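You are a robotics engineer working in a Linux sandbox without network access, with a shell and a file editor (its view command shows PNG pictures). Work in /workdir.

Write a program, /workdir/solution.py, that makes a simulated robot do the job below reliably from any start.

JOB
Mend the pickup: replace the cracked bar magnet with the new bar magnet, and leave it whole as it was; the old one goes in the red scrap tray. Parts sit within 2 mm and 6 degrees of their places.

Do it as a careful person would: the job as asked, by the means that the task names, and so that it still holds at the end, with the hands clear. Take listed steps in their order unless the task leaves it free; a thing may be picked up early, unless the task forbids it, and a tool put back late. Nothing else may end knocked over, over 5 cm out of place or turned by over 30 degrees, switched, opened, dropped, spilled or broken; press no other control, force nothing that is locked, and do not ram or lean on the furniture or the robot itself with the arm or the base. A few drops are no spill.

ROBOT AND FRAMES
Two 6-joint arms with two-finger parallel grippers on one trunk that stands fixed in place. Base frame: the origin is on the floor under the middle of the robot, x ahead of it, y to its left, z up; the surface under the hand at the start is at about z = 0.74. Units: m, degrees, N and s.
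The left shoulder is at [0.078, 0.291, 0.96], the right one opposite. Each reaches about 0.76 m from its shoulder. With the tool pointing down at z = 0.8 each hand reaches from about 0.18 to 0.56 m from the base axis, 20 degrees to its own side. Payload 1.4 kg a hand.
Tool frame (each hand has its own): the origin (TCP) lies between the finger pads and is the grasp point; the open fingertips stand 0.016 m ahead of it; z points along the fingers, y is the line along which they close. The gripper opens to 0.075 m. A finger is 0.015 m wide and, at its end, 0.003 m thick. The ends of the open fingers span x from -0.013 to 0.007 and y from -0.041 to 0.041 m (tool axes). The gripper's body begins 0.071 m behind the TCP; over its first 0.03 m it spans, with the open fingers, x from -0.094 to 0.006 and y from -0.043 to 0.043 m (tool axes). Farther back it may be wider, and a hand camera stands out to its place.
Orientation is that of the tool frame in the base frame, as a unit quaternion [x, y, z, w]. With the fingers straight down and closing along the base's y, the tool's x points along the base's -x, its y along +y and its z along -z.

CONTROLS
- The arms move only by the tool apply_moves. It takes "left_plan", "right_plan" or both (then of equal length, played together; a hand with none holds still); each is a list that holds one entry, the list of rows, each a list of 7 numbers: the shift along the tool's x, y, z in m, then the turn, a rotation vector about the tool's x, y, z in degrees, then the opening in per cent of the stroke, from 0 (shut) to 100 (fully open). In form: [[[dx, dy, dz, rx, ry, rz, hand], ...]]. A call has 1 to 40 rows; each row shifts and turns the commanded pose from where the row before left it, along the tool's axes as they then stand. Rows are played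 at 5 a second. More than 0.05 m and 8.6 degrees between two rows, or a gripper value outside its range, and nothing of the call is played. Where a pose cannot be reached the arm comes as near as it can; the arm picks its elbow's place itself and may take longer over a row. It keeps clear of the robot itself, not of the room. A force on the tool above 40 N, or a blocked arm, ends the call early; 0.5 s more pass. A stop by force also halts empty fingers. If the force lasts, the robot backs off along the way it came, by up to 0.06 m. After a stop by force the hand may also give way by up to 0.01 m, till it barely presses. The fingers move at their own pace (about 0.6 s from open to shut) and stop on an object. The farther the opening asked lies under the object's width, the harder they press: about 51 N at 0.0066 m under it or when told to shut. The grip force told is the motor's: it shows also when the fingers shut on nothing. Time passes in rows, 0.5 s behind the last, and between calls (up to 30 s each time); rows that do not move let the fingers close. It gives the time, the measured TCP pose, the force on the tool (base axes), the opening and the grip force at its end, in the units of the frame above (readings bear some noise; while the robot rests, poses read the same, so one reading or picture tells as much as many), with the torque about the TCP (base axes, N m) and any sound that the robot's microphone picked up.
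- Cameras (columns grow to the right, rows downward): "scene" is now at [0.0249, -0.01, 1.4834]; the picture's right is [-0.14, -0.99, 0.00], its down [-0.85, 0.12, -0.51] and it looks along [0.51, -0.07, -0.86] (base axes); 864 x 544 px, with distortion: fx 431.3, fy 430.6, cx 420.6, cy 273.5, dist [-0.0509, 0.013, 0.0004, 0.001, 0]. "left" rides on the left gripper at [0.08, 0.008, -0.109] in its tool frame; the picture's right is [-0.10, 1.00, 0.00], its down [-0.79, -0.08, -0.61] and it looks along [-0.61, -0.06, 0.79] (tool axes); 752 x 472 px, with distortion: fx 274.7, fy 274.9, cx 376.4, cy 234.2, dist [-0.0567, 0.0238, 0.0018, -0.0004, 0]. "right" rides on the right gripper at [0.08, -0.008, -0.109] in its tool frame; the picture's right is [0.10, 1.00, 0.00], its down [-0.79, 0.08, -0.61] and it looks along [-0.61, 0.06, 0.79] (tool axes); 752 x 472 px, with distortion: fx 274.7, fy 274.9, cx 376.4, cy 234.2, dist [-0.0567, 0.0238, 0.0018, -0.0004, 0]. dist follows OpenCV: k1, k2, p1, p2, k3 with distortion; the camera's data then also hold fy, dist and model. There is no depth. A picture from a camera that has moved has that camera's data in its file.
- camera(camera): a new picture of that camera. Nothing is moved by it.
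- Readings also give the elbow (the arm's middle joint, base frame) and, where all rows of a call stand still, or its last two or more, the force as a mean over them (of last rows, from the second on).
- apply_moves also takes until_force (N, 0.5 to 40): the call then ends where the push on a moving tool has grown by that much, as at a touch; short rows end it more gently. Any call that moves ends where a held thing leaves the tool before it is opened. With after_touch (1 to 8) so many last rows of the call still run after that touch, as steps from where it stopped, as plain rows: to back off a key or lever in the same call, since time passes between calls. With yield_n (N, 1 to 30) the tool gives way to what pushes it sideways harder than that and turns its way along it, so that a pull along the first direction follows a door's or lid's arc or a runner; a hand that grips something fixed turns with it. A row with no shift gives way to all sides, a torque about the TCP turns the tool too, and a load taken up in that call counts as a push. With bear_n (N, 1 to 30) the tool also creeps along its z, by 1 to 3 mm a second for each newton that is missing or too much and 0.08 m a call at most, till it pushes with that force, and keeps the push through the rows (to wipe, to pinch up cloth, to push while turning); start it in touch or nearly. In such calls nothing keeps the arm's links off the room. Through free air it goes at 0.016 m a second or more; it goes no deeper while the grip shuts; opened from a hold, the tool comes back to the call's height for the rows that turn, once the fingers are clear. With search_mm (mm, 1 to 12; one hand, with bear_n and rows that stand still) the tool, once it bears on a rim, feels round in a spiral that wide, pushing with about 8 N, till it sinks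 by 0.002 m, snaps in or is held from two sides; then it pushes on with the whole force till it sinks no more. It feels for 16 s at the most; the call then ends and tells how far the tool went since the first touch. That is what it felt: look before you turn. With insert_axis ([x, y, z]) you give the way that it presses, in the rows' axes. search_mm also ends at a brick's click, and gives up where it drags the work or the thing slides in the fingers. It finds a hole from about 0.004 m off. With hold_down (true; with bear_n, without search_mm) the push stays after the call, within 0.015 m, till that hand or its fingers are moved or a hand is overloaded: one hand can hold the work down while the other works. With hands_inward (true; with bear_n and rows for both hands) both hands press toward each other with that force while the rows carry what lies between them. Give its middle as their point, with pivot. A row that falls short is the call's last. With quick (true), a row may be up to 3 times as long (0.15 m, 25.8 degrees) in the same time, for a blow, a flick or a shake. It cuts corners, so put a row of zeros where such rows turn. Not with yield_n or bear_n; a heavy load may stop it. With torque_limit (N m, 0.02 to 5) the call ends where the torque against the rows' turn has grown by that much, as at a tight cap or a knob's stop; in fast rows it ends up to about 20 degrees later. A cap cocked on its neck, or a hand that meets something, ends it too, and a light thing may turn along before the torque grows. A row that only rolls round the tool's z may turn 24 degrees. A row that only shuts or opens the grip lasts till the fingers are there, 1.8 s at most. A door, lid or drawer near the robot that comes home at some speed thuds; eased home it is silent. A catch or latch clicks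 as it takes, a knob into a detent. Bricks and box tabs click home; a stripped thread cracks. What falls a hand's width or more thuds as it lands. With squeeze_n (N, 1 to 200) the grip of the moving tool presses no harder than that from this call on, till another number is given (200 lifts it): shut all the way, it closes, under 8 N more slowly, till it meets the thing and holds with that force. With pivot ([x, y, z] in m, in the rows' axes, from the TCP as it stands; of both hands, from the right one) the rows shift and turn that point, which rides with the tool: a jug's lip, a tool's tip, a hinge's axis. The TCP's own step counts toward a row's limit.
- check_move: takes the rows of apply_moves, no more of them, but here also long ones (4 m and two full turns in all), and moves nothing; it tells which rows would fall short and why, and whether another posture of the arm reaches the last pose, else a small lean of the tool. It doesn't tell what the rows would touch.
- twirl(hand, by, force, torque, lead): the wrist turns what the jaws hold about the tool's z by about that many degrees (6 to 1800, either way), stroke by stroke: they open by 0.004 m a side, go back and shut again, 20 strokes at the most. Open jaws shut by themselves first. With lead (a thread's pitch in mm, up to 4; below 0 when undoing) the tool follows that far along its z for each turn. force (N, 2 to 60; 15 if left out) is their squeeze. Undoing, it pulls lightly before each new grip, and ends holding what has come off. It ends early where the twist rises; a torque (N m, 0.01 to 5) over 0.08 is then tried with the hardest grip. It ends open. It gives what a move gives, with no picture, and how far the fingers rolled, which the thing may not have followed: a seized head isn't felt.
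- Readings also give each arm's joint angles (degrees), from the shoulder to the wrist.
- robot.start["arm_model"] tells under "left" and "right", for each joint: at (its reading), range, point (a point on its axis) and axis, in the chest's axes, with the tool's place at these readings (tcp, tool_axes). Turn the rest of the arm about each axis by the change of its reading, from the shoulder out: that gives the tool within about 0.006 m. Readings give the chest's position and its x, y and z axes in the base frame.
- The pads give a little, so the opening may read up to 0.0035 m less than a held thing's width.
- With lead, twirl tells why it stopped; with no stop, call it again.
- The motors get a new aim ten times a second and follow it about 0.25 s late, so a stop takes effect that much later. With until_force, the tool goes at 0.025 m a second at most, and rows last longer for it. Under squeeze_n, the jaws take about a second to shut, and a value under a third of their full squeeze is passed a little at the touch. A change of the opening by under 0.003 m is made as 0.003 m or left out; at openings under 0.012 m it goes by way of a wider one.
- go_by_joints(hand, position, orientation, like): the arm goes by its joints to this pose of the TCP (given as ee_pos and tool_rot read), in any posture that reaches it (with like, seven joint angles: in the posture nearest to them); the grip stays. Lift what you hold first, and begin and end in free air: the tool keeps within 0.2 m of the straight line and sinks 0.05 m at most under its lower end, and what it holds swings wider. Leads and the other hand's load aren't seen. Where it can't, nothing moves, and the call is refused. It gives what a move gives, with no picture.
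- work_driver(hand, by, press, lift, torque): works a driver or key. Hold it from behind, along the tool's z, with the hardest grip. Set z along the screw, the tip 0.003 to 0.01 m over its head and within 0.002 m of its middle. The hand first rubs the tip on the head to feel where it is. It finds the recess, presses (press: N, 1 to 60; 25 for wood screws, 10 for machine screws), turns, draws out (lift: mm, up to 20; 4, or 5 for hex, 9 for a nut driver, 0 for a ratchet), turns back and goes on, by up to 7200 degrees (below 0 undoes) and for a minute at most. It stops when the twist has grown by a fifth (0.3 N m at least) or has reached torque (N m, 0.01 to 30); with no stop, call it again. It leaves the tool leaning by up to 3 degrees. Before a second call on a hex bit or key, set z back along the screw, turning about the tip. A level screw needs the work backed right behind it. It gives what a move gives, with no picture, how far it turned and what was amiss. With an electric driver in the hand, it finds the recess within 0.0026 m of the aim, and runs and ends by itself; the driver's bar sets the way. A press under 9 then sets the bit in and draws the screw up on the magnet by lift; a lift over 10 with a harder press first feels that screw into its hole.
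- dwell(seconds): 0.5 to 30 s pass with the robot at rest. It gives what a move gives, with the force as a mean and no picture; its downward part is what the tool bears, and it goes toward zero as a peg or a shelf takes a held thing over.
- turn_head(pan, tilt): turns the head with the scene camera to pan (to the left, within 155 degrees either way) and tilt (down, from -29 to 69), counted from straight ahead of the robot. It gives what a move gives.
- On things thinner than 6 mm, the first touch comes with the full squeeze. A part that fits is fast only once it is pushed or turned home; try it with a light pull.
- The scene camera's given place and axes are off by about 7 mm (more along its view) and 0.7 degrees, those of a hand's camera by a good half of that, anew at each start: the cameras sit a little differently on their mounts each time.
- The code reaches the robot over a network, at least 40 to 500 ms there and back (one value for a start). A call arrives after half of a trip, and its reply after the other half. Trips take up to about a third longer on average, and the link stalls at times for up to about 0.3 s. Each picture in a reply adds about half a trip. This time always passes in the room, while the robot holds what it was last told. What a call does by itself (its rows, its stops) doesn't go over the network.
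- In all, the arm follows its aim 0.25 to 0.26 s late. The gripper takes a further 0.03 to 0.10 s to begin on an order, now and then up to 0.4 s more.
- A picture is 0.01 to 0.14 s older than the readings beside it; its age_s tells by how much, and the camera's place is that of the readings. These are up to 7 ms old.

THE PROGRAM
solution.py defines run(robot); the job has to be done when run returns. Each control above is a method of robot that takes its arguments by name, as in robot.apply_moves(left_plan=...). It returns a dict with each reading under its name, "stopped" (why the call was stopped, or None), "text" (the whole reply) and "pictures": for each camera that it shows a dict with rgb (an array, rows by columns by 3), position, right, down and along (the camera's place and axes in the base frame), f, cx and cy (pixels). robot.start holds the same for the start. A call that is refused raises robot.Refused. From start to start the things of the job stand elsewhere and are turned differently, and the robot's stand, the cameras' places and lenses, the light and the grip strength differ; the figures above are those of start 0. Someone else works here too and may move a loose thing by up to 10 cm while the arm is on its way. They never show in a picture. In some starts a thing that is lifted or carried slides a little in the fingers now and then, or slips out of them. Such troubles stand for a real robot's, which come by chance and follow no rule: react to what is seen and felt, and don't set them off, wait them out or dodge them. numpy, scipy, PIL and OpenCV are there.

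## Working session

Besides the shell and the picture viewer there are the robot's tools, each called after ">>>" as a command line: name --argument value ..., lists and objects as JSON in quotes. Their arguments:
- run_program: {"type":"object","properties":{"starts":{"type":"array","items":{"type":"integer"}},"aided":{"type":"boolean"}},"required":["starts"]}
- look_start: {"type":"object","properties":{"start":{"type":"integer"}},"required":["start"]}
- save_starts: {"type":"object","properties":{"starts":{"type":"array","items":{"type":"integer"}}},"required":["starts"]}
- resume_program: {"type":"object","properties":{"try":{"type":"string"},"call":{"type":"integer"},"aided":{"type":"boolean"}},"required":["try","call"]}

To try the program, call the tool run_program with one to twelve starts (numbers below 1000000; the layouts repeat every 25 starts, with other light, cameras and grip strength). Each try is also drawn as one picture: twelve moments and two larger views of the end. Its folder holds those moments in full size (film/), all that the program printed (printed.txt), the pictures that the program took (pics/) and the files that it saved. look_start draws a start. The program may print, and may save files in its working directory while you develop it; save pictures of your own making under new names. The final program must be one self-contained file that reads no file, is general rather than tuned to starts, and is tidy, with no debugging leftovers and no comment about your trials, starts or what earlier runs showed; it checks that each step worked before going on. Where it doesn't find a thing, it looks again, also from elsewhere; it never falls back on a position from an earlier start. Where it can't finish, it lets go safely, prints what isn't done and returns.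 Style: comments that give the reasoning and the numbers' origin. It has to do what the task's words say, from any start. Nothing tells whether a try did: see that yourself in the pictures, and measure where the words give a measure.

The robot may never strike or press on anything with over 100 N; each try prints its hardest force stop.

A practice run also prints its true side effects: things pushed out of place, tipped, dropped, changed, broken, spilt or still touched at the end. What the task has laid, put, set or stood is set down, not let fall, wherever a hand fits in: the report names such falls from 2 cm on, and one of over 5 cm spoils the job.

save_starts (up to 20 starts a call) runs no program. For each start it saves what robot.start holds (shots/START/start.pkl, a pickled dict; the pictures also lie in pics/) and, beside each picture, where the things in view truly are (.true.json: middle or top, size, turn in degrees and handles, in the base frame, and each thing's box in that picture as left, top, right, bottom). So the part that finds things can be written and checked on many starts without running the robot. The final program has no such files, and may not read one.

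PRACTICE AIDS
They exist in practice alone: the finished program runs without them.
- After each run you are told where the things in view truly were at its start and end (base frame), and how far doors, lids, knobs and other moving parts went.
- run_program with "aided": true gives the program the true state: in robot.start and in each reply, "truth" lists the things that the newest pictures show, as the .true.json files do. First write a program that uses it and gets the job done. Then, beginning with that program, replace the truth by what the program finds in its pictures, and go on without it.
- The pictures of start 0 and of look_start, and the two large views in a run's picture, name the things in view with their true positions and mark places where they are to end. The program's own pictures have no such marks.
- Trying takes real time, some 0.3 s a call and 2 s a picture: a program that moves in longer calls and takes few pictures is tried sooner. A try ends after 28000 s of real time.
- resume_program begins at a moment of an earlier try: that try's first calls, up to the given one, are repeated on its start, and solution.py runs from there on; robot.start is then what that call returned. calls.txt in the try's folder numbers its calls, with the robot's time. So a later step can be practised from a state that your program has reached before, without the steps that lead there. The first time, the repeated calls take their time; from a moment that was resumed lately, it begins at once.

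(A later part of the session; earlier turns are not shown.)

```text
24.3 goal [0.4953 0.0797 0.8203] err [ 0.9  1.9 -1. ] [0.1 0.1 0.5] [2.5, -0.7, 0.3] 0.0528 0.1
25.2 goal [0.4953 0.0797 0.8203] err [-1.1 -0.6 -1.5] [-0.1  0.2 -0.4] [2.7, -1.5, -0.5] 0.0528 0.1
26.4 goal [0.4952 0.0789 0.8197] err [ 0.8 -0.2 -0.7] [-0.  -0.2  0. ] [-3.6, 0.8, -1.6] 0.0528 0.0
27.4 goal [0.4952 0.0789 0.8197] err [-0.7  0.1  2.4] [0.1 0.3 0. ] [4.2, -1.2, -0.5] 0.0528 0.0
28.2 goal [0.4952 0.0789 0.8197] err [-0.8  1.  -0.1] [ 0.2  0.2 -0.1] [2.6, -0.8, -0.1] 0.0528 0.2
29.4 goal [0.4976 0.0819 0.8176] err [-2.2 -0.7  1.6] [ 0.1  0.4 -0.1] [-2.6, 0.7, 0.8] 0.0528 0.1
30.2 goal [0.4976 0.0819 0.8176] err [-0.5  1.   0.4] [ 0.1 -0.   0.2] [2.3, -1.4, 0.9] 0.0528 0.1
31.1 goal [0.4976 0.0819 0.8176] err [-4.   0.8 -1.4] [ 0.4  0.9 -0.1] [-5.2, 2.4, 1.3] 0.0528 0.0
32.3 goal [0.4925 0.0788 0.8191] err [-2.6  2.  -4.3] [0.5 0.7 0.4] [2.3, -1.9, 0.6] 0.0528 0.1
33.2 goal [0.4925 0.0788 0.8191] err [-2.   1.1 -3.9] [ 0.4  0.7 -0.1] [-1.8, 1.3, -0.1] 0.0528 0.1
34.0 goal [0.4925 0.0788 0.8191] err [-0.7 -0.2  0.1] [-0.1  0.2 -0. ] [4.8, -1.4, -0.3] 0.0528 0.0
35.2 goal [0.4903 0.0796 0.8165] err [-1.2  1.1  0.5] [0.4 0.1 0.1] [3.4, -1.2, -0.8] 0.0528 0.1
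36.0 goal [0.4903 0.0796 0.8165] err [ 1.2 -0.6 -0.1] [-0.1 -0.3 -0.1] [-3.3, 1.1, 0.7] 0.0528 0.0
37.0 goal [0.4903 0.0796 0.8165] err [-1.7  1.4 -0.8] [0.2 0.4 0.2] [4.1, -1.1, 0.3] 0.0528 0.0
[0.192  0.9186 0.3479 0.6852 0.4413 0.3667]

start 11: the program ran to its end; ended at 33 s after 43 calls; force stops 0; side effects: none; picture: runs/010_start11/film.png
truly, at the start (base frame, m): new bar magnet middle [0.358, 0.087, 0.743], turned 107.0 degrees; wound bobbin middle [0.495, 0.18, 0.782], turned -90.0 degrees; pickup cover middle [0.495, 0.18, 0.779], turned -90.0 degrees; red scrap tray top [0.505, -0.11, 0.744], turned -90.0 degrees; magnet rest middle [0.425, 0.01, 0.744], turned -90.0 degrees; red scrap tray middle [0.505, -0.11, 0.752], turned -90.0 degrees; pickup leaflet middle [0.637, 0.329, 0.873], turned -87.0 degrees
truly, at the end (base frame, m): new bar magnet middle [0.358, 0.087, 0.743], turned 107.0 degrees; wound bobbin middle [0.495, 0.18, 0.782], turned -90.0 degrees; pickup cover middle [0.495, 0.18, 0.779], turned -90.0 degrees; red scrap tray top [0.505, -0.11, 0.744], turned -90.0 degrees; magnet rest middle [0.425, 0.01, 0.744], turned -90.0 degrees; pickup leaflet middle [0.637, 0.329, 0.873], turned -87.0 degrees; red scrap tray middle [0.505, -0.11, 0.752], turned -90.0 degrees
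1.4 goal [0.21 0.33 1.  ] err [-0.5 -1.1  0.3] [ 0.  -0.4  0. ] [1.3, -1.0, 0.8] 0.0751 0.0
4.0 goal [ 0.21 -0.33  1.  ] err [-1.1  1.4  0.1] [-0.5 -0.4  0.2] [1.6, 0.3, 2.3] 0.0751 0.1
grip 100 0.0751 0.0
grip 55 0.0411 0.0
grip 15 0.0111 0.2
grip 100 0.0751 0.1
grip 55 0.0411 0.0
grip 15 0.0111 0.1
grip 70 0.0525 0.1
14.7 goal [0.3  0.2  0.96] err [ 0.6  0.6 -1.5] [0.3 0.6 0.2] [-1.0, 0.5, -0.6] 0.0525 0.1
17.7 goal [0.435 0.18  0.899] err [-1.   0.1  1.9] [-0.2  0.  -0. ] [-3.8, 0.9, -1.2] 0.0525 0.1
18.9 goal [0.495 0.18  0.839] err [1.5 0.5 0.6] [-0.2 -0.3  0.1] [-5.4, 0.9, -0.2] 0.0525 0.0
20.0 goal [0.495 0.18  0.819] err [-0.5 -0.8 -2.1] [-0.   0.1 -0.2] [-3.7, 0.2, 0.2] 0.0525 0.1
20.9 goal [0.4953 0.1797 0.8203] err [-0.3  2.  -1.1] [0.2 0.4 0.3] [-1.9, -0.6, -2.1] 0.0525 0.2
21.7 goal [0.4953 0.1797 0.8203] err [ 0.4 -0.7 -0.7] [-0.  -0.  -0.2] [5.0, -0.2, 0.6] 0.0525 0.1
22.5 goal [0.4953 0.1797 0.8203] err [-0.9  0.8 -1.9] [0.1 0.3 0.2] [2.0, 0.1, -0.8] 0.0525 0.1
23.4 goal [0.4952 0.1789 0.8197] err [ 1.2 -0.9  0.1] [-0.1 -0.1 -0.1] [-2.0, 0.0, -0.3] 0.0525 0.0
24.3 goal [0.4952 0.1789 0.8197] err [ 1.3  2.5 -0.2] [ 0.2 -0.2  0.4] [-1.5, -0.1, 0.1] 0.0525 0.0
25.1 goal [0.4952 0.1789 0.8197] err [-0.7 -0.  -0.2] [ 0.1  0.  -0.2] [1.3, -0.1, -0.5] 0.0525 0.1
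26.1 goal [0.4976 0.1819 0.8176] err [ 0.6 -1.6  2.3] [-0.3 -0.2 -0.1] [-3.4, 1.1, 0.4] 0.0525 0.1
26.9 goal [0.4976 0.1819 0.8176] err [ 0.4  0.3 -0.7] [-0.   0.2  0. ] [-0.3, 1.2, 0.0] 0.0525 0.1
27.7 goal [0.4976 0.1819 0.8176] err [-0.8 -0.6 -2.3] [-0.1 -0.1 -0.1] [1.6, -0.3, -0.2] 0.0525 0.1
28.6 goal [0.4925 0.1788 0.8191] err [-1.7  0.7 -2.4] [ 0.2  0.4 -0.2] [2.9, -0.6, -0.2] 0.0525 0.0
29.4 goal [0.4925 0.1788 0.8191] err [-1.5 -0.6 -2.3] [-0.   0.3 -0.1] [0.2, 0.2, -0.5] 0.0525 0.1
30.2 goal [0.4925 0.1788 0.8191] err [-1.   2.2 -1.5] [0.1 0.4 0.3] [2.3, -0.4, 0.3] 0.0525 0.0
31.1 goal [0.4903 0.1796 0.8165] err [-0.5  0.4 -0.9] [ 0.1  0.  -0.2] [0.6, -0.2, -0.6] 0.0525 0.0
31.9 goal [0.4903 0.1796 0.8165] err [-0.2  0.5  0.4] [-0.3 -0.   0.3] [1.7, -0.1, -2.0] 0.0525 0.1
32.7 goal [0.4903 0.1796 0.8165] err [-1.  -0.1 -0.2] [ 0.1  0.2 -0. ] [0.2, 0.4, -0.7] 0.0525 0.1
[0.201  0.8187 0.4773 0.402  0.3245 0.3262]

start 13: the program ran to its end; ended at 32 s after 43 calls; force stops 0; side effects: none; picture: runs/010_start13/film.png
truly, at the start (base frame, m): new bar magnet middle [0.458, 0.241, 0.743], turned -157.0 degrees; wound bobbin middle [0.545, 0.18, 0.782], turned -90.0 degrees; pickup cover middle [0.545, 0.18, 0.779], turned -90.0 degrees; red scrap tray top [0.555, -0.11, 0.744], turned -90.0 degrees; magnet rest middle [0.475, 0.01, 0.744], turned -90.0 degrees; red scrap tray middle [0.555, -0.11, 0.752], turned -90.0 degrees; pickup leaflet middle [0.716, 0.339, 0.873], turned -87.0 degrees
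truly, at the end (base frame, m): new bar magnet middle [0.458, 0.241, 0.743], turned -157.0 degrees; wound bobbin middle [0.545, 0.18, 0.782], turned -90.0 degrees; pickup cover middle [0.545, 0.18, 0.779], turned -90.0 degrees; red scrap tray top [0.555, -0.11, 0.744], turned -90.0 degrees; magnet rest middle [0.475, 0.01, 0.744], turned -90.0 degrees; pickup leaflet middle [0.716, 0.339, 0.873], turned -87.0 degrees; red scrap tray middle [0.555, -0.11, 0.752], turned -90.0 degrees
1.6 goal [0.21 0.33 1.  ] err [-0.5 -0.4 -0.1] [ 0.1  0.1 -0.2] [1.1, -0.4, 2.0] 0.075 0.0
4.1 goal [ 0.21 -0.33  1.  ] err [-1.1 -0.4  0.2] [-0.3 -0.2  0.3] [1.1, 1.0, -0.9] 0.075 0.1
grip 100 0.075 0.1
grip 55 0.0409 0.0
grip 15 0.011 0.0
grip 100 0.075 0.1
grip 55 0.0409 0.0
grip 15 0.011 0.1
grip 70 0.0529 0.0
14.5 goal [0.3  0.2  0.96] err [ 2.  -1.1 -0.4] [-0.1 -0.   0.7] [-1.2, 0.9, -0.6] 0.0529 0.0
17.4 goal [0.485 0.18  0.899] err [0.8 2.9 2.4] [-0.  -0.3  0.4] [-4.5, 0.3, -1.3] 0.0529 0.1
18.6 goal [0.545 0.18  0.839] err [ 1.7 -0.1  0. ] [-0.1 -0.2  0.2] [-6.8, 0.7, -1.2] 0.0529 0.1
19.5 goal [0.545 0.18  0.819] err [-1.7 -1.1 -0.9] [0.1 0.6 0.1] [-0.3, 0.0, 1.8] 0.0529 0.1
20.3 goal [0.5453 0.1797 0.8203] err [-3.6  2.9 -7.9] [0.2 0.8 0.1] [2.3, -0.9, -0.8] 0.0529 0.0
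21.1 goal [0.5453 0.1797 0.8203] err [-3.3  0.4 -0.7] [-0.2  0.7 -0. ] [1.3, -0.4, -1.3] 0.0529 0.1
21.9 goal [0.5453 0.1797 0.8203] err [-0.1  0.3 -2.1] [ 0.2 -0.1  0.3] [-1.4, 0.5, 0.4] 0.0529 0.0
22.7 goal [0.5452 0.1789 0.8197] err [ 0.1  1.  -0.4] [-0.1 -0.2  0. ] [3.3, 1.0, 0.7] 0.0529 0.1
23.5 goal [0.5452 0.1789 0.8197] err [-0.7  0.4 -0.8] [ 0.1 -0.1 -0.1] [-0.8, 0.0, 0.7] 0.0529 0.0
24.2 goal [0.5452 0.1789 0.8197] err [-0.9  0.7  1.5] [0.1 0.3 0.1] [-6.2, 1.1, 0.1] 0.0529 0.0
25.1 goal [0.5476 0.1819 0.8176] err [1.5 0.8 1.2] [-0.1 -0.6 -0.1] [-4.2, 1.2, -0.6] 0.0529 0.0
25.9 goal [0.5476 0.1819 0.8176] err [ 1.1 -0.1  1.7] [-0.1 -0.4 -0.1] [0.4, -0.2, -0.4] 0.0529 0.0
26.7 goal [0.5476 0.1819 0.8176] err [1.1 0.4 1.2] [-0.1 -0.2  0. ] [-5.9, 1.0, 0.4] 0.0529 0.1
27.6 goal [0.5425 0.1788 0.8191] err [-4.7  3.1 -9.1] [0.2 1.3 0.3] [7.4, -1.2, -0.5] 0.0529 0.0
28.3 goal [0.5425 0.1788 0.8191] err [-0.8  0.5  2.6] [ 0.1 -0.1 -0.1] [-4.1, 0.9, -1.3] 0.0529 0.1
29.1 goal [0.5425 0.1788 0.8191] err [ 6.1 -2.3  4.9] [-0.4 -1.4  0. ] [-3.9, 0.4, 0.9] 0.0529 0.0
29.9 goal [0.5403 0.1796 0.8165] err [-2.6  2.7 -6.1] [0.2 0.4 0.2] [5.4, -0.9, -0.6] 0.0529 0.9
30.7 goal [0.5403 0.1796 0.8165] err [ 1.5 -0.5  0.7] [-0.  -0.3  0.1] [-4.9, 0.8, -0.5] 0.0529 0.1
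31.4 goal [0.5403 0.1796 0.8165] err [0.1 1.  0.3] [-0.  -0.  -0.2] [2.0, -0.3, 0.6] 0.0529 0.1
[0.1708 0.9862 0.7071 0.5029 0.3411 0.2834]

start 17: the program ran to its end; ended at 46 s after 43 calls; force stops 0; side effects: none; picture: runs/010_start17/film.png
truly, at the start (base frame, m): new bar magnet middle [0.569, 0.017, 0.743], turned 85.0 degrees; wound bobbin middle [0.495, 0.18, 0.782], turned -90.0 degrees; pickup cover middle [0.495, 0.18, 0.779], turned -90.0 degrees; red scrap tray top [0.505, -0.11, 0.744], turned -90.0 degrees; magnet rest middle [0.425, 0.01, 0.744], turned -90.0 degrees; red scrap tray middle [0.505, -0.11, 0.752], turned -90.0 degrees; pickup leaflet middle [0.673, 0.283, 0.873], turned -90.0 degrees
truly, at the end (base frame, m): new bar magnet middle [0.569, 0.017, 0.743], turned 85.0 degrees; wound bobbin middle [0.495, 0.18, 0.782], turned -90.0 degrees; pickup cover middle [0.495, 0.18, 0.779], turned -90.0 degrees; red scrap tray top [0.505, -0.11, 0.744], turned -90.0 degrees; magnet rest middle [0.425, 0.01, 0.744], turned -90.0 degrees; pickup leaflet middle [0.673, 0.283, 0.873], turned -90.0 degrees; red scrap tray middle [0.505, -0.11, 0.752], turned -90.0 degrees
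2.0 goal [0.21 0.33 1.  ] err [-1.6 -0.6  0.7] [ 0.2 -0.3 -0.2] [2.4, -0.6, 1.3] 0.075 0.1
4.9 goal [ 0.21 -0.33  1.  ] err [-2.1 -1.   0. ] [-0.   0.   0.1] [0.7, 0.1, 1.8] 0.075 0.0
grip 100 0.075 0.2
grip 55 0.041 0.0
grip 15 0.0111 0.0
grip 100 0.075 0.0
grip 55 0.041 0.1
grip 15 0.0111 0.1
grip 70 0.0525 0.0
20.6 goal [0.3  0.2  0.96] err [ 0.5 -0.2 -2. ] [-0.1  0.9  0.5] [-2.1, 1.6, -0.7] 0.0525 0.1
23.8 goal [0.435 0.18  0.899] err [-1.3  1.  -7.3] [ 0.5  0.8 -0.1] [-3.3, -0.3, -0.4] 0.0525 0.0
25.3 goal [0.495 0.18  0.839] err [ -2.    0.7 -10.7] [0.5 1.5 0.2] [-4.6, 0.6, -0.1] 0.0525 0.0
26.9 goal [0.495 0.18  0.819] err [ 3.1 -0.3 -0.1] [-0.2 -0.2 -0.2] [0.5, -1.2, 0.3] 0.0525 0.2
28.6 goal [0.4953 0.1797 0.8203] err [ 0.9 -1.6 -2.4] [ 0.1 -0.2 -0.5] [3.2, -0.1, 0.1] 0.0525 0.0
29.6 goal [0.4953 0.1797 0.8203] err [-3.2  1.5 -3. ] [ 0.1  0.9 -0. ] [-1.6, 0.2, -0.1] 0.0525 0.1
30.7 goal [0.4953 0.1797 0.8203] err [ 1.9 -1.1 -1.3] [ 0.1 -0.2 -0.1] [-3.3, 0.5, -0.8] 0.0525 0.1
32.4 goal [0.4952 0.1789 0.8197] err [ 2.7  1.  -0.5] [-0.1 -0.2  0.2] [3.2, -0.5, -0.2] 0.0525 0.2
33.4 goal [0.4952 0.1789 0.8197] err [-2.3 -0.2 -3.4] [ 0.1  0.6 -0.1] [-0.1, -0.1, 0.1] 0.0525 0.0
34.5 goal [0.4952 0.1789 0.8197] err [ 1.6  1.6 -0.3] [-0.   0.   0.2] [-3.7, -0.4, -0.4] 0.0525 0.1
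36.1 goal [0.4976 0.1819 0.8176] err [ 1.2 -1.1 -3. ] [ 0.1  0.1 -0. ] [-3.9, 0.6, 0.5] 0.0525 0.0
37.1 goal [0.4976 0.1819 0.8176] err [-1.2 -0.4 -3.9] [ 0.2  0.5 -0. ] [3.8, -0.6, 0.9] 0.0525 0.0
38.2 goal [0.4976 0.1819 0.8176] err [-1.7  0.9 -4.5] [0.1 0.6 0.1] [2.3, 0.2, -1.0] 0.0525 0.1
39.8 goal [0.4925 0.1788 0.8191] err [-0.1  2.9 -6.3] [ 0.2  0.5 -0. ] [3.4, -0.3, -0.6] 0.0525 0.0
40.9 goal [0.4925 0.1788 0.8191] err [-3.6  2.2 -5. ] [ 0.3  1.1 -0.1] [-2.4, 0.7, -1.1] 0.0525 0.0
41.9 goal [0.4925 0.1788 0.8191] err [-1.2  0.3 -3.9] [ 0.1  0.5 -0.1] [0.8, 0.2, -0.5] 0.0525 0.2
43.5 goal [0.4903 0.1796 0.8165] err [ 0.9  0.8 -1.8] [0.2 0.4 0.2] [1.7, -0.2, -0.2] 0.0525 0.0
44.5 goal [0.4903 0.1796 0.8165] err [-0.5 -1.6 -1.4] [-0.3 -0.  -0.2] [-1.6, 1.2, -0.2] 0.0525 0.1
45.6 goal [0.4903 0.1796 0.8165] err [-0.4  2.5 -0.7] [0.2 0.2 0.5] [-3.8, -0.7, -1.1] 0.0525 0.0
[0.2166 0.7721 0.4397 0.5543 0.4223 0.3971]

start 19: the program ran to its end; ended at 50 s after 43 calls; force stops 0; side effects: none; picture: runs/010_start19/film.png
truly, at the start (base frame, m): new bar magnet middle [0.37, -0.021, 0.743], turned -43.0 degrees; wound bobbin middle [0.495, 0.03, 0.782], turned -90.0 degrees; pickup cover middle [0.495, 0.03, 0.779], turned -90.0 degrees; red scrap tray top [0.463, -0.232, 0.744], turned -4.0 degrees; magnet rest middle [0.425, -0.14, 0.744], turned -90.0 degrees; red scrap tray middle [0.463, -0.232, 0.752], turned -4.0 degrees; pickup leaflet middle [0.641, 0.129, 0.873], turned -89.0 degrees
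truly, at the end (base frame, m): new bar magnet middle [0.37, -0.021, 0.743], turned -43.0 degrees; wound bobbin middle [0.495, 0.03, 0.782], turned -90.0 degrees; pickup cover middle [0.495, 0.03, 0.779], turned -90.0 degrees; red scrap tray top [0.463, -0.232, 0.744], turned -4.0 degrees; pickup leaflet middle [0.641, 0.129, 0.873], turned -89.0 degrees; magnet rest middle [0.425, -0.14, 0.744], turned -90.0 degrees; red scrap tray middle [0.463, -0.232, 0.752], turned -4.0 degrees
2.6 goal [0.21 0.33 1.  ] err [-2.9  0.4  0.6] [ 0.1 -0.6  0.1] [1.1, -0.6, 2.0] 0.075 0.0
4.9 goal [ 0.21 -0.33  1.  ] err [-2.5 -2.9  0.5] [-0.1 -0.2 -0. ] [2.8, 0.2, 2.0] 0.075 0.0
grip 100 0.075 0.0
grip 55 0.041 0.0
grip 15 0.011 0.1
grip 100 0.075 0.1
grip 55 0.041 0.1
grip 15 0.011 0.2
grip 70 0.0524 0.2
22.2 goal [0.3  0.2  0.96] err [-0.3  0.4  1.8] [ 0.6 -0.5  0.5] [-1.8, 1.4, -1.5] 0.0524 0.0
25.5 goal [0.435 0.03  0.899] err [4.  0.8 4.3] [ 0.3 -0.7  0.4] [0.9, 0.1, -0.5] 0.0524 0.2
27.0 goal [0.495 0.03  0.839] err [ 2.9 -3.2  7.2] [-0.4 -0.9  0.2] [-4.9, 3.7, -0.3] 0.0524 0.0
28.8 goal [0.495 0.03  0.819] err [ 5.4 -2.6  6.4] [-0.4 -0.8 -0.1] [2.0, -2.5, 0.6] 0.0524 0.0
30.6 goal [0.4953 0.0297 0.8203] err [ 4.9 -3.9  3.6] [-0.7 -1.  -0.1] [1.9, -1.7, 0.1] 0.0524 0.0
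31.8 goal [0.4953 0.0297 0.8203] err [ 2.8 -0.3  1.7] [-0.1 -0.4 -0.1] [2.4, -2.0, -0.1] 0.0524 0.1
33.0 goal [0.4953 0.0297 0.8203] err [ 1.8 -3.6  0.6] [-0.5 -0.4 -0.2] [2.2, -2.2, 0.6] 0.0524 0.1
34.8 goal [0.4952 0.0289 0.8197] err [ 0.2  1.  -0.6] [0.1 0.1 0.1] [3.7, -2.0, -0.1] 0.0524 0.0
36.0 goal [0.4952 0.0289 0.8197] err [-0.7 -0.4 -1. ] [-0.   0.1 -0.2] [0.5, -0.2, -0.9] 0.0524 0.2
37.2 goal [0.4952 0.0289 0.8197] err [3.2 0.3 3.5] [-0.3 -0.4  0.2] [3.1, -1.2, 0.2] 0.0524 0.1
39.0 goal [0.4976 0.0319 0.8176] err [ 2.3  0.9 -0.5] [-0.1 -0.1  0. ] [-5.8, 2.4, -0.1] 0.0524 0.0
40.1 goal [0.4976 0.0319 0.8176] err [ 1.4  0.3 -1.5] [-0.  -0.2  0. ] [4.4, -2.5, -0.1] 0.0524 0.0
41.3 goal [0.4976 0.0319 0.8176] err [-3.   1.9 -2.1] [ 0.1  0.9 -0. ] [1.4, 0.2, -0.4] 0.0524 0.0
43.2 goal [0.4925 0.0288 0.8191] err [ 1.6  2.7 -2.7] [0.1 0.1 0.5] [-0.4, -0.1, -0.3] 0.0524 0.0
44.4 goal [0.4925 0.0288 0.8191] err [-0.4  2.  -0.9] [-0.1  0.4 -0.1] [1.2, -0.1, -0.6] 0.0524 0.2
45.5 goal [0.4925 0.0288 0.8191] err [ 3.7 -0.7  3.5] [-0.3 -0.7 -0. ] [-3.5, 1.5, -0.9] 0.0524 0.1
47.2 goal [0.4903 0.0296 0.8165] err [-0.3  1.  -0.5] [-0.  -0.  -0.1] [4.0, -2.4, -0.5] 0.0524 0.1
48.4 goal [0.4903 0.0296 0.8165] err [-0.8  1.3 -0.2] [ 0.1  0.2 -0.1] [-2.5, 1.8, 0.1] 0.0524 0.0
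49.5 goal [0.4903 0.0296 0.8165] err [ 2.7 -1.1  1.5] [-0.3 -0.4 -0.1] [-2.8, 1.4, -0.1] 0.0524 0.2
[0.2231 0.9894 0.6486 0.4196 0.3007 0.3246]

start 21: the program ran to its end; ended at 31 s after 43 calls; force stops 0; side effects: none; picture: runs/010_start21/film.png
truly, at the start (base frame, m): new bar magnet middle [0.467, 0.058, 0.743], turned -72.0 degrees; wound bobbin middle [0.545, 0.08, 0.782], turned -90.0 degrees; pickup cover middle [0.545, 0.08, 0.779], turned -90.0 degrees; red scrap tray top [0.498, -0.187, 0.744], turned 0.0 degrees; magnet rest middle [0.475, -0.09, 0.744], turned -90.0 degrees; red scrap tray middle [0.498, -0.187, 0.752], turned 0.0 degrees; pickup leaflet middle [0.728, 0.193, 0.873], turned -91.0 degrees
truly, at the end (base frame, m): new bar magnet middle [0.467, 0.058, 0.743], turned -72.0 degrees; wound bobbin middle [0.545, 0.08, 0.782], turned -90.0 degrees; pickup cover middle [0.545, 0.08, 0.779], turned -90.0 degrees; red scrap tray top [0.498, -0.187, 0.744], turned 0.0 degrees; magnet rest middle [0.475, -0.09, 0.744], turned -90.0 degrees; pickup leaflet middle [0.728, 0.193, 0.873], turned -91.0 degrees; red scrap tray middle [0.498, -0.187, 0.752], turned 0.0 degrees
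2.0 goal [0.21 0.33 1.  ] err [ 0.   1.1 -0.6] [ 0.2  0.  -0.1] [2.2, -1.8, 2.6] 0.0749 0.2
4.3 goal [ 0.21 -0.33  1.  ] err [-1.3  0.8  0.8] [-0.4 -0.3 -0.3] [1.7, 1.6, 0.1] 0.0749 0.1
grip 100 0.0749 0.1
grip 55 0.0411 0.1
grip 15 0.0109 0.0
grip 100 0.0749 0.0
grip 55 0.0411 0.0
grip 15 0.0109 0.0
grip 70 0.0523 0.0
14.4 goal [0.3  0.2  0.96] err [ 0.6 -1.  -0.4] [-0.1  0.1  0.2] [-0.2, 1.2, -0.3] 0.0523 0.1
17.4 goal [0.485 0.08  0.899] err [0.9 1.4 2.4] [-0.3 -0.4  0.7] [-5.5, 2.9, -0.3] 0.0523 0.0
18.5 goal [0.545 0.08  0.839] err [ 0.9  0.9 -0.2] [ 0.2 -0.  -0.2] [-6.5, 2.5, -0.6] 0.0523 0.0
19.4 goal [0.545 0.08  0.819] err [-2.1 -2.   1. ] [ 0.1  0.5 -0.4] [7.0, -1.8, 0.6] 0.0523 0.1
20.2 goal [0.5453 0.0797 0.8203] err [-0.7  0.7 -0.4] [ 0.1  0.4 -0.2] [1.4, -0.8, -1.3] 0.0523 0.1
21.0 goal [0.5453 0.0797 0.8203] err [-1.1 -0.8 -0.1] [ 0.1  0.3 -0.4] [1.6, -0.9, -0.3] 0.0523 0.1
21.7 goal [0.5453 0.0797 0.8203] err [-0.2 -0.   0.9] [-0.  -0.  -0.2] [-0.1, 0.3, 0.0] 0.0523 0.0
22.6 goal [0.5452 0.0789 0.8197] err [-0.  -1.2 -1.6] [-0.  -0.1 -0.3] [-2.4, 0.8, -0.3] 0.0523 0.1
23.4 goal [0.5452 0.0789 0.8197] err [-2.7  2.2 -1.2] [ 0.4  0.7 -0.1] [-1.5, -0.3, -0.5] 0.0523 0.0
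24.2 goal [0.5452 0.0789 0.8197] err [-2.1 -1.1 -0.2] [ 0.1  0.3 -0.2] [-2.4, 1.2, -0.6] 0.0523 0.1
25.0 goal [0.5476 0.0819 0.8176] err [ 2.8 -4.   6.2] [-0.4 -0.8 -0.4] [-6.7, 1.7, 0.6] 0.0523 0.0
25.8 goal [0.5476 0.0819 0.8176] err [ 0.5 -1.   1.9] [ 0.1 -0.4 -0.1] [6.9, -1.1, 0.8] 0.0523 0.0
26.5 goal [0.5476 0.0819 0.8176] err [-1.9 -0.9  1. ] [-0.3  0.2 -0.2] [-4.8, 1.5, -0.1] 0.0523 0.0
27.4 goal [0.5425 0.0788 0.8191] err [-0.2  2.4 -2.4] [0.1 0.2 0.1] [4.8, -1.9, -0.1] 0.0523 0.0
28.2 goal [0.5425 0.0788 0.8191] err [ 3.2 -1.3  9.6] [-0.3 -0.8 -0.1] [-1.8, 0.7, -0.7] 0.0523 0.1
28.9 goal [0.5425 0.0788 0.8191] err [ 0.9 -1.6  2.9] [-0.3 -0.4 -0.1] [2.0, 0.0, 0.6] 0.0523 0.0
29.8 goal [0.5403 0.0796 0.8165] err [0.3 1.6 0.4] [0.1 0.1 0.1] [6.7, -2.7, -1.3] 0.0523 0.1
30.5 goal [0.5403 0.0796 0.8165] err [-1.3 -0.9  0.6] [ 0.1  0.2 -0. ] [1.2, -0.1, 0.1] 0.0523 0.1
31.3 goal [0.5403 0.0796 0.8165] err [0.3 0.  1.7] [-0.1 -0.1 -0.1] [-3.7, 1.0, 0.1] 0.0523 0.1
[0.1492 1.1397 0.9928 0.6986 0.3822 0.2776]

start 22: the program ran to its end; ended at 41 s after 43 calls; force stops 0; side effects: none; picture: runs/010_start22/film.png
truly, at the start (base frame, m): new bar magnet middle [0.555, -0.051, 0.743], turned -109.0 degrees; wound bobbin middle [0.545, 0.08, 0.782], turned -90.0 degrees; pickup cover middle [0.545, 0.08, 0.779], turned -90.0 degrees; red scrap tray top [0.486, -0.184, 0.744], turned -10.0 degrees; magnet rest middle [0.475, -0.09, 0.744], turned -90.0 degrees; red scrap tray middle [0.486, -0.184, 0.752], turned -10.0 degrees; pickup leaflet middle [0.698, 0.224, 0.873], turned -91.0 degrees
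truly, at the end (base frame, m): new bar magnet middle [0.555, -0.051, 0.743], turned -109.0 degrees; wound bobbin middle [0.545, 0.08, 0.782], turned -90.0 degrees; pickup cover middle [0.545, 0.08, 0.779], turned -90.0 degrees; red scrap tray top [0.486, -0.184, 0.744], turned -10.0 degrees; magnet rest middle [0.475, -0.09, 0.744], turned -90.0 degrees; pickup leaflet middle [0.698, 0.224, 0.873], turned -91.0 degrees; red scrap tray middle [0.486, -0.184, 0.752], turned -10.0 degrees
2.1 goal [0.21 0.33 1.  ] err [-2.1  0.3  0.9] [ 0.4 -0.4  0.5] [1.1, -0.4, 1.6] 0.075 0.1
4.8 goal [ 0.21 -0.33  1.  ] err [-0.4  0.7  0. ] [-0.2 -0.1 -0. ] [-0.1, 1.2, -0.1] 0.075 0.1
grip 100 0.075 0.1
grip 55 0.041 0.0
grip 15 0.0111 0.1
grip 100 0.075 0.0
grip 55 0.041 0.1
grip 15 0.0111 0.1
grip 70 0.052 0.0
18.3 goal [0.3  0.2  0.96] err [-0.1  0.9 -2.5] [-0.3  0.6 -0.3] [-2.1, 1.6, -1.6] 0.052 0.0
21.4 goal [0.485 0.08  0.899] err [-0.5 -4.7  4.6] [-0.5 -0.1 -0.4] [-6.0, 2.9, -1.4] 0.052 0.0
22.8 goal [0.545 0.08  0.839] err [-1.4 -3.1  1.7] [ 0.2  0.9 -0.6] [-4.6, 0.7, -0.4] 0.052 0.0
24.1 goal [0.545 0.08  0.819] err [ 0.5 -0.4 -2.7] [ 0.2 -0.6  0.5] [2.0, -0.5, -0.5] 0.052 0.1
25.4 goal [0.5453 0.0797 0.8203] err [-2.2 -0.1 -4.2] [-0.2  0.8  0.1] [-5.0, 1.1, 0.8] 0.052 0.0
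26.4 goal [0.5453 0.0797 0.8203] err [-2.1 -0.7 -6.6] [ 0.4  0.2 -0.1] [3.5, -1.2, -0.2] 0.052 0.0
27.3 goal [0.5453 0.0797 0.8203] err [-1.   1.4 -5.4] [0.2 0.4 0.2] [4.4, -1.2, -0.4] 0.052 0.0
28.7 goal [0.5452 0.0789 0.8197] err [-0.7 -1.2 -1.3] [-0.   0.2 -0. ] [0.9, 0.1, -1.2] 0.052 0.1
29.6 goal [0.5452 0.0789 0.8197] err [-2.2  2.6 -3.6] [0.4 0.6 0.1] [3.4, -2.4, 0.3] 0.052 0.0
30.6 goal [0.5452 0.0789 0.8197] err [-1.9 -0.7 -2.2] [ 0.1  0.5 -0.1] [-2.7, 0.9, -0.8] 0.052 0.1
32.0 goal [0.5476 0.0819 0.8176] err [-0.8 -2.3  0.2] [-0.1  0.2 -0. ] [-5.3, 1.2, 0.3] 0.052 0.0
32.9 goal [0.5476 0.0819 0.8176] err [-0.5  0.3 -2.8] [-0.1 -0.   0.2] [-4.9, 1.7, 0.0] 0.052 0.0
33.9 goal [0.5476 0.0819 0.8176] err [-1.1 -0.2 -1.5] [ 0.2  0.1 -0.3] [-4.3, 1.0, -0.4] 0.052 0.0
35.2 goal [0.5425 0.0788 0.8191] err [ -2.5   1.8 -10. ] [0.3 1.1 0.7] [0.2, 1.3, -0.4] 0.052 0.0
36.2 goal [0.5425 0.0788 0.8191] err [-1.4  0.5 -4.2] [0.3 0.7 0.1] [-1.0, 0.0, -1.6] 0.052 0.0
37.2 goal [0.5425 0.0788 0.8191] err [-0.4  1.2 -3.8] [-0.1  0.3  0.3] [7.0, -1.7, -0.1] 0.052 0.2
38.5 goal [0.5403 0.0796 0.8165] err [-2.1  0.3 -4.4] [-0.   0.5  0.1] [0.3, -2.1, 0.1] 0.052 0.0
39.5 goal [0.5403 0.0796 0.8165] err [-2.1  0.5 -2.5] [0.3 0.5 0.1] [-2.9, 1.4, -0.8] 0.052 0.0
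40.5 goal [0.5403 0.0796 0.8165] err [-0.1  1.2 -1.1] [-0.1  0.1  0.3] [-1.0, 0.3, -1.6] 0.052 0.0
[0.2084 0.8477 0.6595 0.4218 0.3506 0.5873]

start 23: the program ran to its end; ended at 39 s after 43 calls; force stops 0; side effects: none; picture: runs/010_start23/film.png
truly, at the start (base frame, m): new bar magnet middle [0.511, -0.033, 0.743], turned 159.0 degrees; wound bobbin middle [0.545, 0.08, 0.782], turned -90.0 degrees; pickup cover middle [0.545, 0.08, 0.779], turned -90.0 degrees; red scrap tray top [0.48, -0.187, 0.744], turned 176.0 degrees; magnet rest middle [0.475, -0.09, 0.744], turned -90.0 degrees; red scrap tray middle [0.48, -0.187, 0.752], turned 176.0 degrees; pickup leaflet middle [0.709, 0.151, 0.873], turned -96.0 degrees
truly, at the end (base frame, m): new bar magnet middle [0.511, -0.033, 0.743], turned 159.0 degrees; wound bobbin middle [0.545, 0.08, 0.782], turned -90.0 degrees; pickup cover middle [0.545, 0.08, 0.779], turned -90.0 degrees; red scrap tray top [0.48, -0.187, 0.744], turned 176.0 degrees; pickup leaflet middle [0.709, 0.151, 0.873], turned -96.0 degrees; magnet rest middle [0.475, -0.09, 0.744], turned -90.0 degrees; red scrap tray middle [0.48, -0.187, 0.752], turned 176.0 degrees
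2.1 goal [0.21 0.33 1.  ] err [-5.2 -1.3  1. ] [ 0.2  0.4 -0.2] [1.5, -1.0, 2.0] 0.0749 0.0
4.4 goal [ 0.21 -0.33  1.  ] err [-1.2 -2.   1.3] [-0.2 -0.3  0.1] [1.8, 0.4, 1.6] 0.0749 0.0
grip 100 0.0749 0.1
grip 55 0.041 0.0
grip 15 0.0112 0.1
grip 100 0.0749 0.0
grip 55 0.041 0.1
grip 15 0.0112 0.1
grip 70 0.0522 0.1
17.0 goal [0.3  0.2  0.96] err [ 3.6  0.9 -1.5] [-0.3  0.7  0.4] [-2.1, 1.7, -0.6] 0.0522 0.0
20.2 goal [0.485 0.08  0.899] err [ 1.5 -3.2  1.2] [-0.5 -0.4 -0.5] [-5.0, 2.2, -1.0] 0.0522 0.1
21.6 goal [0.545 0.08  0.839] err [3.  1.2 1.2] [-0.2 -0.4  0.3] [-6.6, 2.4, -0.4] 0.0522 0.2
22.9 goal [0.545 0.08  0.819] err [-5.   0.3 -3.7] [ 0.6  1.4 -0.2] [6.9, -1.6, 0.9] 0.0522 0.0
24.1 goal [0.5453 0.0797 0.8203] err [1.7 0.3 1.5] [-0.1 -0.4  0.1] [5.6, -2.4, -0.1] 0.0522 0.2
24.9 goal [0.5453 0.0797 0.8203] err [-6.7  1.2 -3.3] [ 0.4  1.7 -0.1] [-7.5, 2.4, -0.3] 0.0522 0.2
25.9 goal [0.5453 0.0797 0.8203] err [ 0.8  2.2 -2.1] [ 0.5 -0.2  0. ] [7.3, -1.9, -0.1] 0.0522 0.1
27.2 goal [0.5452 0.0789 0.8197] err [ 2.4 -1.6 13.4] [-0.5 -0.8  0.1] [-6.3, 2.9, 0.4] 0.0522 0.1
28.1 goal [0.5452 0.0789 0.8197] err [-1.2  0.5 -4.4] [ 0.2  0.5 -0.2] [3.6, -0.8, 3.2] 0.0522 0.0
29.0 goal [0.5452 0.0789 0.8197] err [-1.2  1.  -1. ] [0.2 0.5 0.3] [-6.4, 3.3, -1.4] 0.0522 0.1
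30.2 goal [0.5476 0.0819 0.8176] err [ 6.7 -3.2  4.8] [-0.6 -1.4  0. ] [3.8, -1.3, 0.8] 0.0522 0.0
31.1 goal [0.5476 0.0819 0.8176] err [-0.9  0.3 -3.4] [ 0.1  0.5 -0.1] [6.9, -2.5, -0.5] 0.0522 0.6
32.1 goal [0.5476 0.0819 0.8176] err [ 0.6  0.2 -0.4] [ 0.3 -0.1  0.1] [7.1, -2.3, 0.0] 0.0522 0.0
33.3 goal [0.5425 0.0788 0.8191] err [-0.5  1.  -1.9] [0.2 0.3 0.1] [7.1, -1.4, 0.9] 0.0522 0.2
34.3 goal [0.5425 0.0788 0.8191] err [-1.5  1.  -2.5] [0.2 0.2 0. ] [0.6, 0.2, -1.1] 0.0522 0.0
35.2 goal [0.5425 0.0788 0.8191] err [-3.9 -0.5  1.9] [ 0.2  0.7 -0.4] [-7.3, 2.9, -0.7] 0.0522 0.0
36.4 goal [0.5403 0.0796 0.8165] err [0.2 1.8 0.3] [0.2 0.2 0.4] [6.6, -2.1, 1.1] 0.0522 0.0
37.3 goal [0.5403 0.0796 0.8165] err [-0.7 -0.8  0.3] [-0.   0.2 -0. ] [7.6, -0.6, 0.7] 0.0522 0.0
38.2 goal [0.5403 0.0796 0.8165] err [-0.6  2.3 -0.5] [0.2 0.1 0.1] [-1.2, 0.7, -0.4] 0.0522 0.1
[0.2944 0.9593 0.7517 0.967  0.3488 0.2676]

start 24: the program ran to its end; ended at 45 s after 43 calls; force stops 0; side effects: none; picture: runs/010_start24/film.png
truly, at the start (base frame, m): new bar magnet middle [0.381, 0.037, 0.743], turned -127.0 degrees; wound bobbin middle [0.435, 0.124, 0.782], turned -45.0 degrees; pickup cover middle [0.435, 0.124, 0.779], turned -45.0 degrees; red scrap tray top [0.647, -0.074, 0.744], turned -45.0 degrees; pickup leaflet middle [0.417, 0.378, 0.873], turned -43.0 degrees; magnet rest middle [0.506, -0.046, 0.744], turned -45.0 degrees; red scrap tray middle [0.647, -0.074, 0.752], turned -45.0 degrees
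truly, at the end (base frame, m): new bar magnet middle [0.381, 0.037, 0.743], turned -127.0 degrees; wound bobbin middle [0.435, 0.124, 0.782], turned -45.0 degrees; pickup cover middle [0.435, 0.124, 0.779], turned -45.0 degrees; red scrap tray top [0.647, -0.074, 0.744], turned -45.0 degrees; magnet rest middle [0.506, -0.046, 0.744], turned -45.0 degrees; pickup leaflet middle [0.417, 0.378, 0.873], turned -43.0 degrees; red scrap tray middle [0.647, -0.074, 0.752], turned -45.0 degrees
2.2 goal [0.21 0.33 1.  ] err [-0.9  0.9  0.4] [ 0.5 -0.4  0. ] [0.7, -0.5, 1.4] 0.0749 0.0
5.1 goal [ 0.21 -0.33  1.  ] err [-0.7  0.2  1.4] [-0.4 -0.2  0.1] [0.4, 1.0, -0.1] 0.0749 0.2
grip 100 0.0749 0.0
grip 55 0.0409 0.0
grip 15 0.0109 0.1
grip 100 0.0749 0.0
grip 55 0.0409 0.0
grip 15 0.0109 0.0
grip 70 0.0522 0.1
20.9 goal [0.3  0.2  0.96] err [-1.1 -0.3 -1.9] [-0.3  0.6  0.3] [-0.9, 1.6, -1.4] 0.0522 0.1
23.0 goal [0.375 0.124 0.899] err [ 1.6 -1.7  2.3] [-0.4 -0.4 -0.1] [-3.7, 1.3, -0.9] 0.0522 0.0
24.4 goal [0.435 0.124 0.839] err [-1.4  0.3 -1. ] [-0.  -0.1 -0.2] [-3.7, 1.5, 0.3] 0.0522 0.0
26.0 goal [0.435 0.124 0.819] err [-2.2  0.4 -1.8] [0.3 0.5 0.1] [0.7, -0.4, 0.6] 0.0522 0.0
27.5 goal [0.4353 0.1237 0.8203] err [ 1.7 -1.2  0.2] [-0.2 -0.3 -0.2] [-0.2, 0.2, -1.9] 0.0522 0.1
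28.6 goal [0.4353 0.1237 0.8203] err [-0.6  1.6 -0.2] [0.4 0.4 0.1] [2.9, -1.9, -1.0] 0.0522 0.0
29.6 goal [0.4353 0.1237 0.8203] err [-2.  -0.7 -0.6] [ 0.   0.4 -0.1] [1.1, -0.3, -0.4] 0.0522 0.1
31.2 goal [0.4352 0.1229 0.8197] err [-0.3  2.1 -0.4] [0.2 0.2 0.2] [-3.1, 1.6, -0.8] 0.0522 0.1
32.2 goal [0.4352 0.1229 0.8197] err [-1.3 -0.7  0.1] [-0.1  0.3 -0.1] [0.9, 0.0, 0.0] 0.0522 0.2
33.3 goal [0.4352 0.1229 0.8197] err [-0.4  1.5 -0.1] [0.1 0.3 0.2] [0.5, -0.6, -0.3] 0.0522 0.1
34.9 goal [0.4376 0.1259 0.8176] err [-0.5 -0.8 -1.2] [-0.1  0.3 -0.2] [-1.4, 0.7, -0.2] 0.0522 0.0
36.0 goal [0.4376 0.1259 0.8176] err [-0.1  0.2 -0.4] [ 0.1  0.1 -0. ] [1.5, -0.6, -0.4] 0.0522 0.1
37.1 goal [0.4376 0.1259 0.8176] err [-0.7 -1.1 -0.1] [-0.   0.2 -0.2] [3.3, -2.1, 0.0] 0.0522 0.1
38.7 goal [0.4325 0.1228 0.8191] err [-0.4 -0.1 -0.1] [ 0.1  0.2 -0.1] [2.7, -1.5, -1.0] 0.0522 0.1
39.8 goal [0.4325 0.1228 0.8191] err [-0.1  1.  -0.3] [-0.   0.3  0.2] [0.4, -0.5, -0.8] 0.0522 0.1
40.8 goal [0.4325 0.1228 0.8191] err [-1.   0.2 -0.3] [-0.1  0.1 -0.2] [1.5, -1.0, -0.9] 0.0522 0.0
42.5 goal [0.4303 0.1236 0.8165] err [-0.9  0.4  0.4] [ 0.1  0.2 -0.1] [2.3, -0.3, 0.1] 0.0522 0.1
43.5 goal [0.4303 0.1236 0.8165] err [-0.9  0.4 -1.4] [-0.1  0.1  0.2] [1.1, 0.1, -1.1] 0.0522 0.0
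44.6 goal [0.4303 0.1236 0.8165] err [ 1.9 -0.6  2.2] [ 0.1 -0.3  0. ] [-0.6, 0.7, -0.1] 0.0522 0.0
[0.2026 0.8504 0.6813 0.4547 0.4694 0.2373]
```

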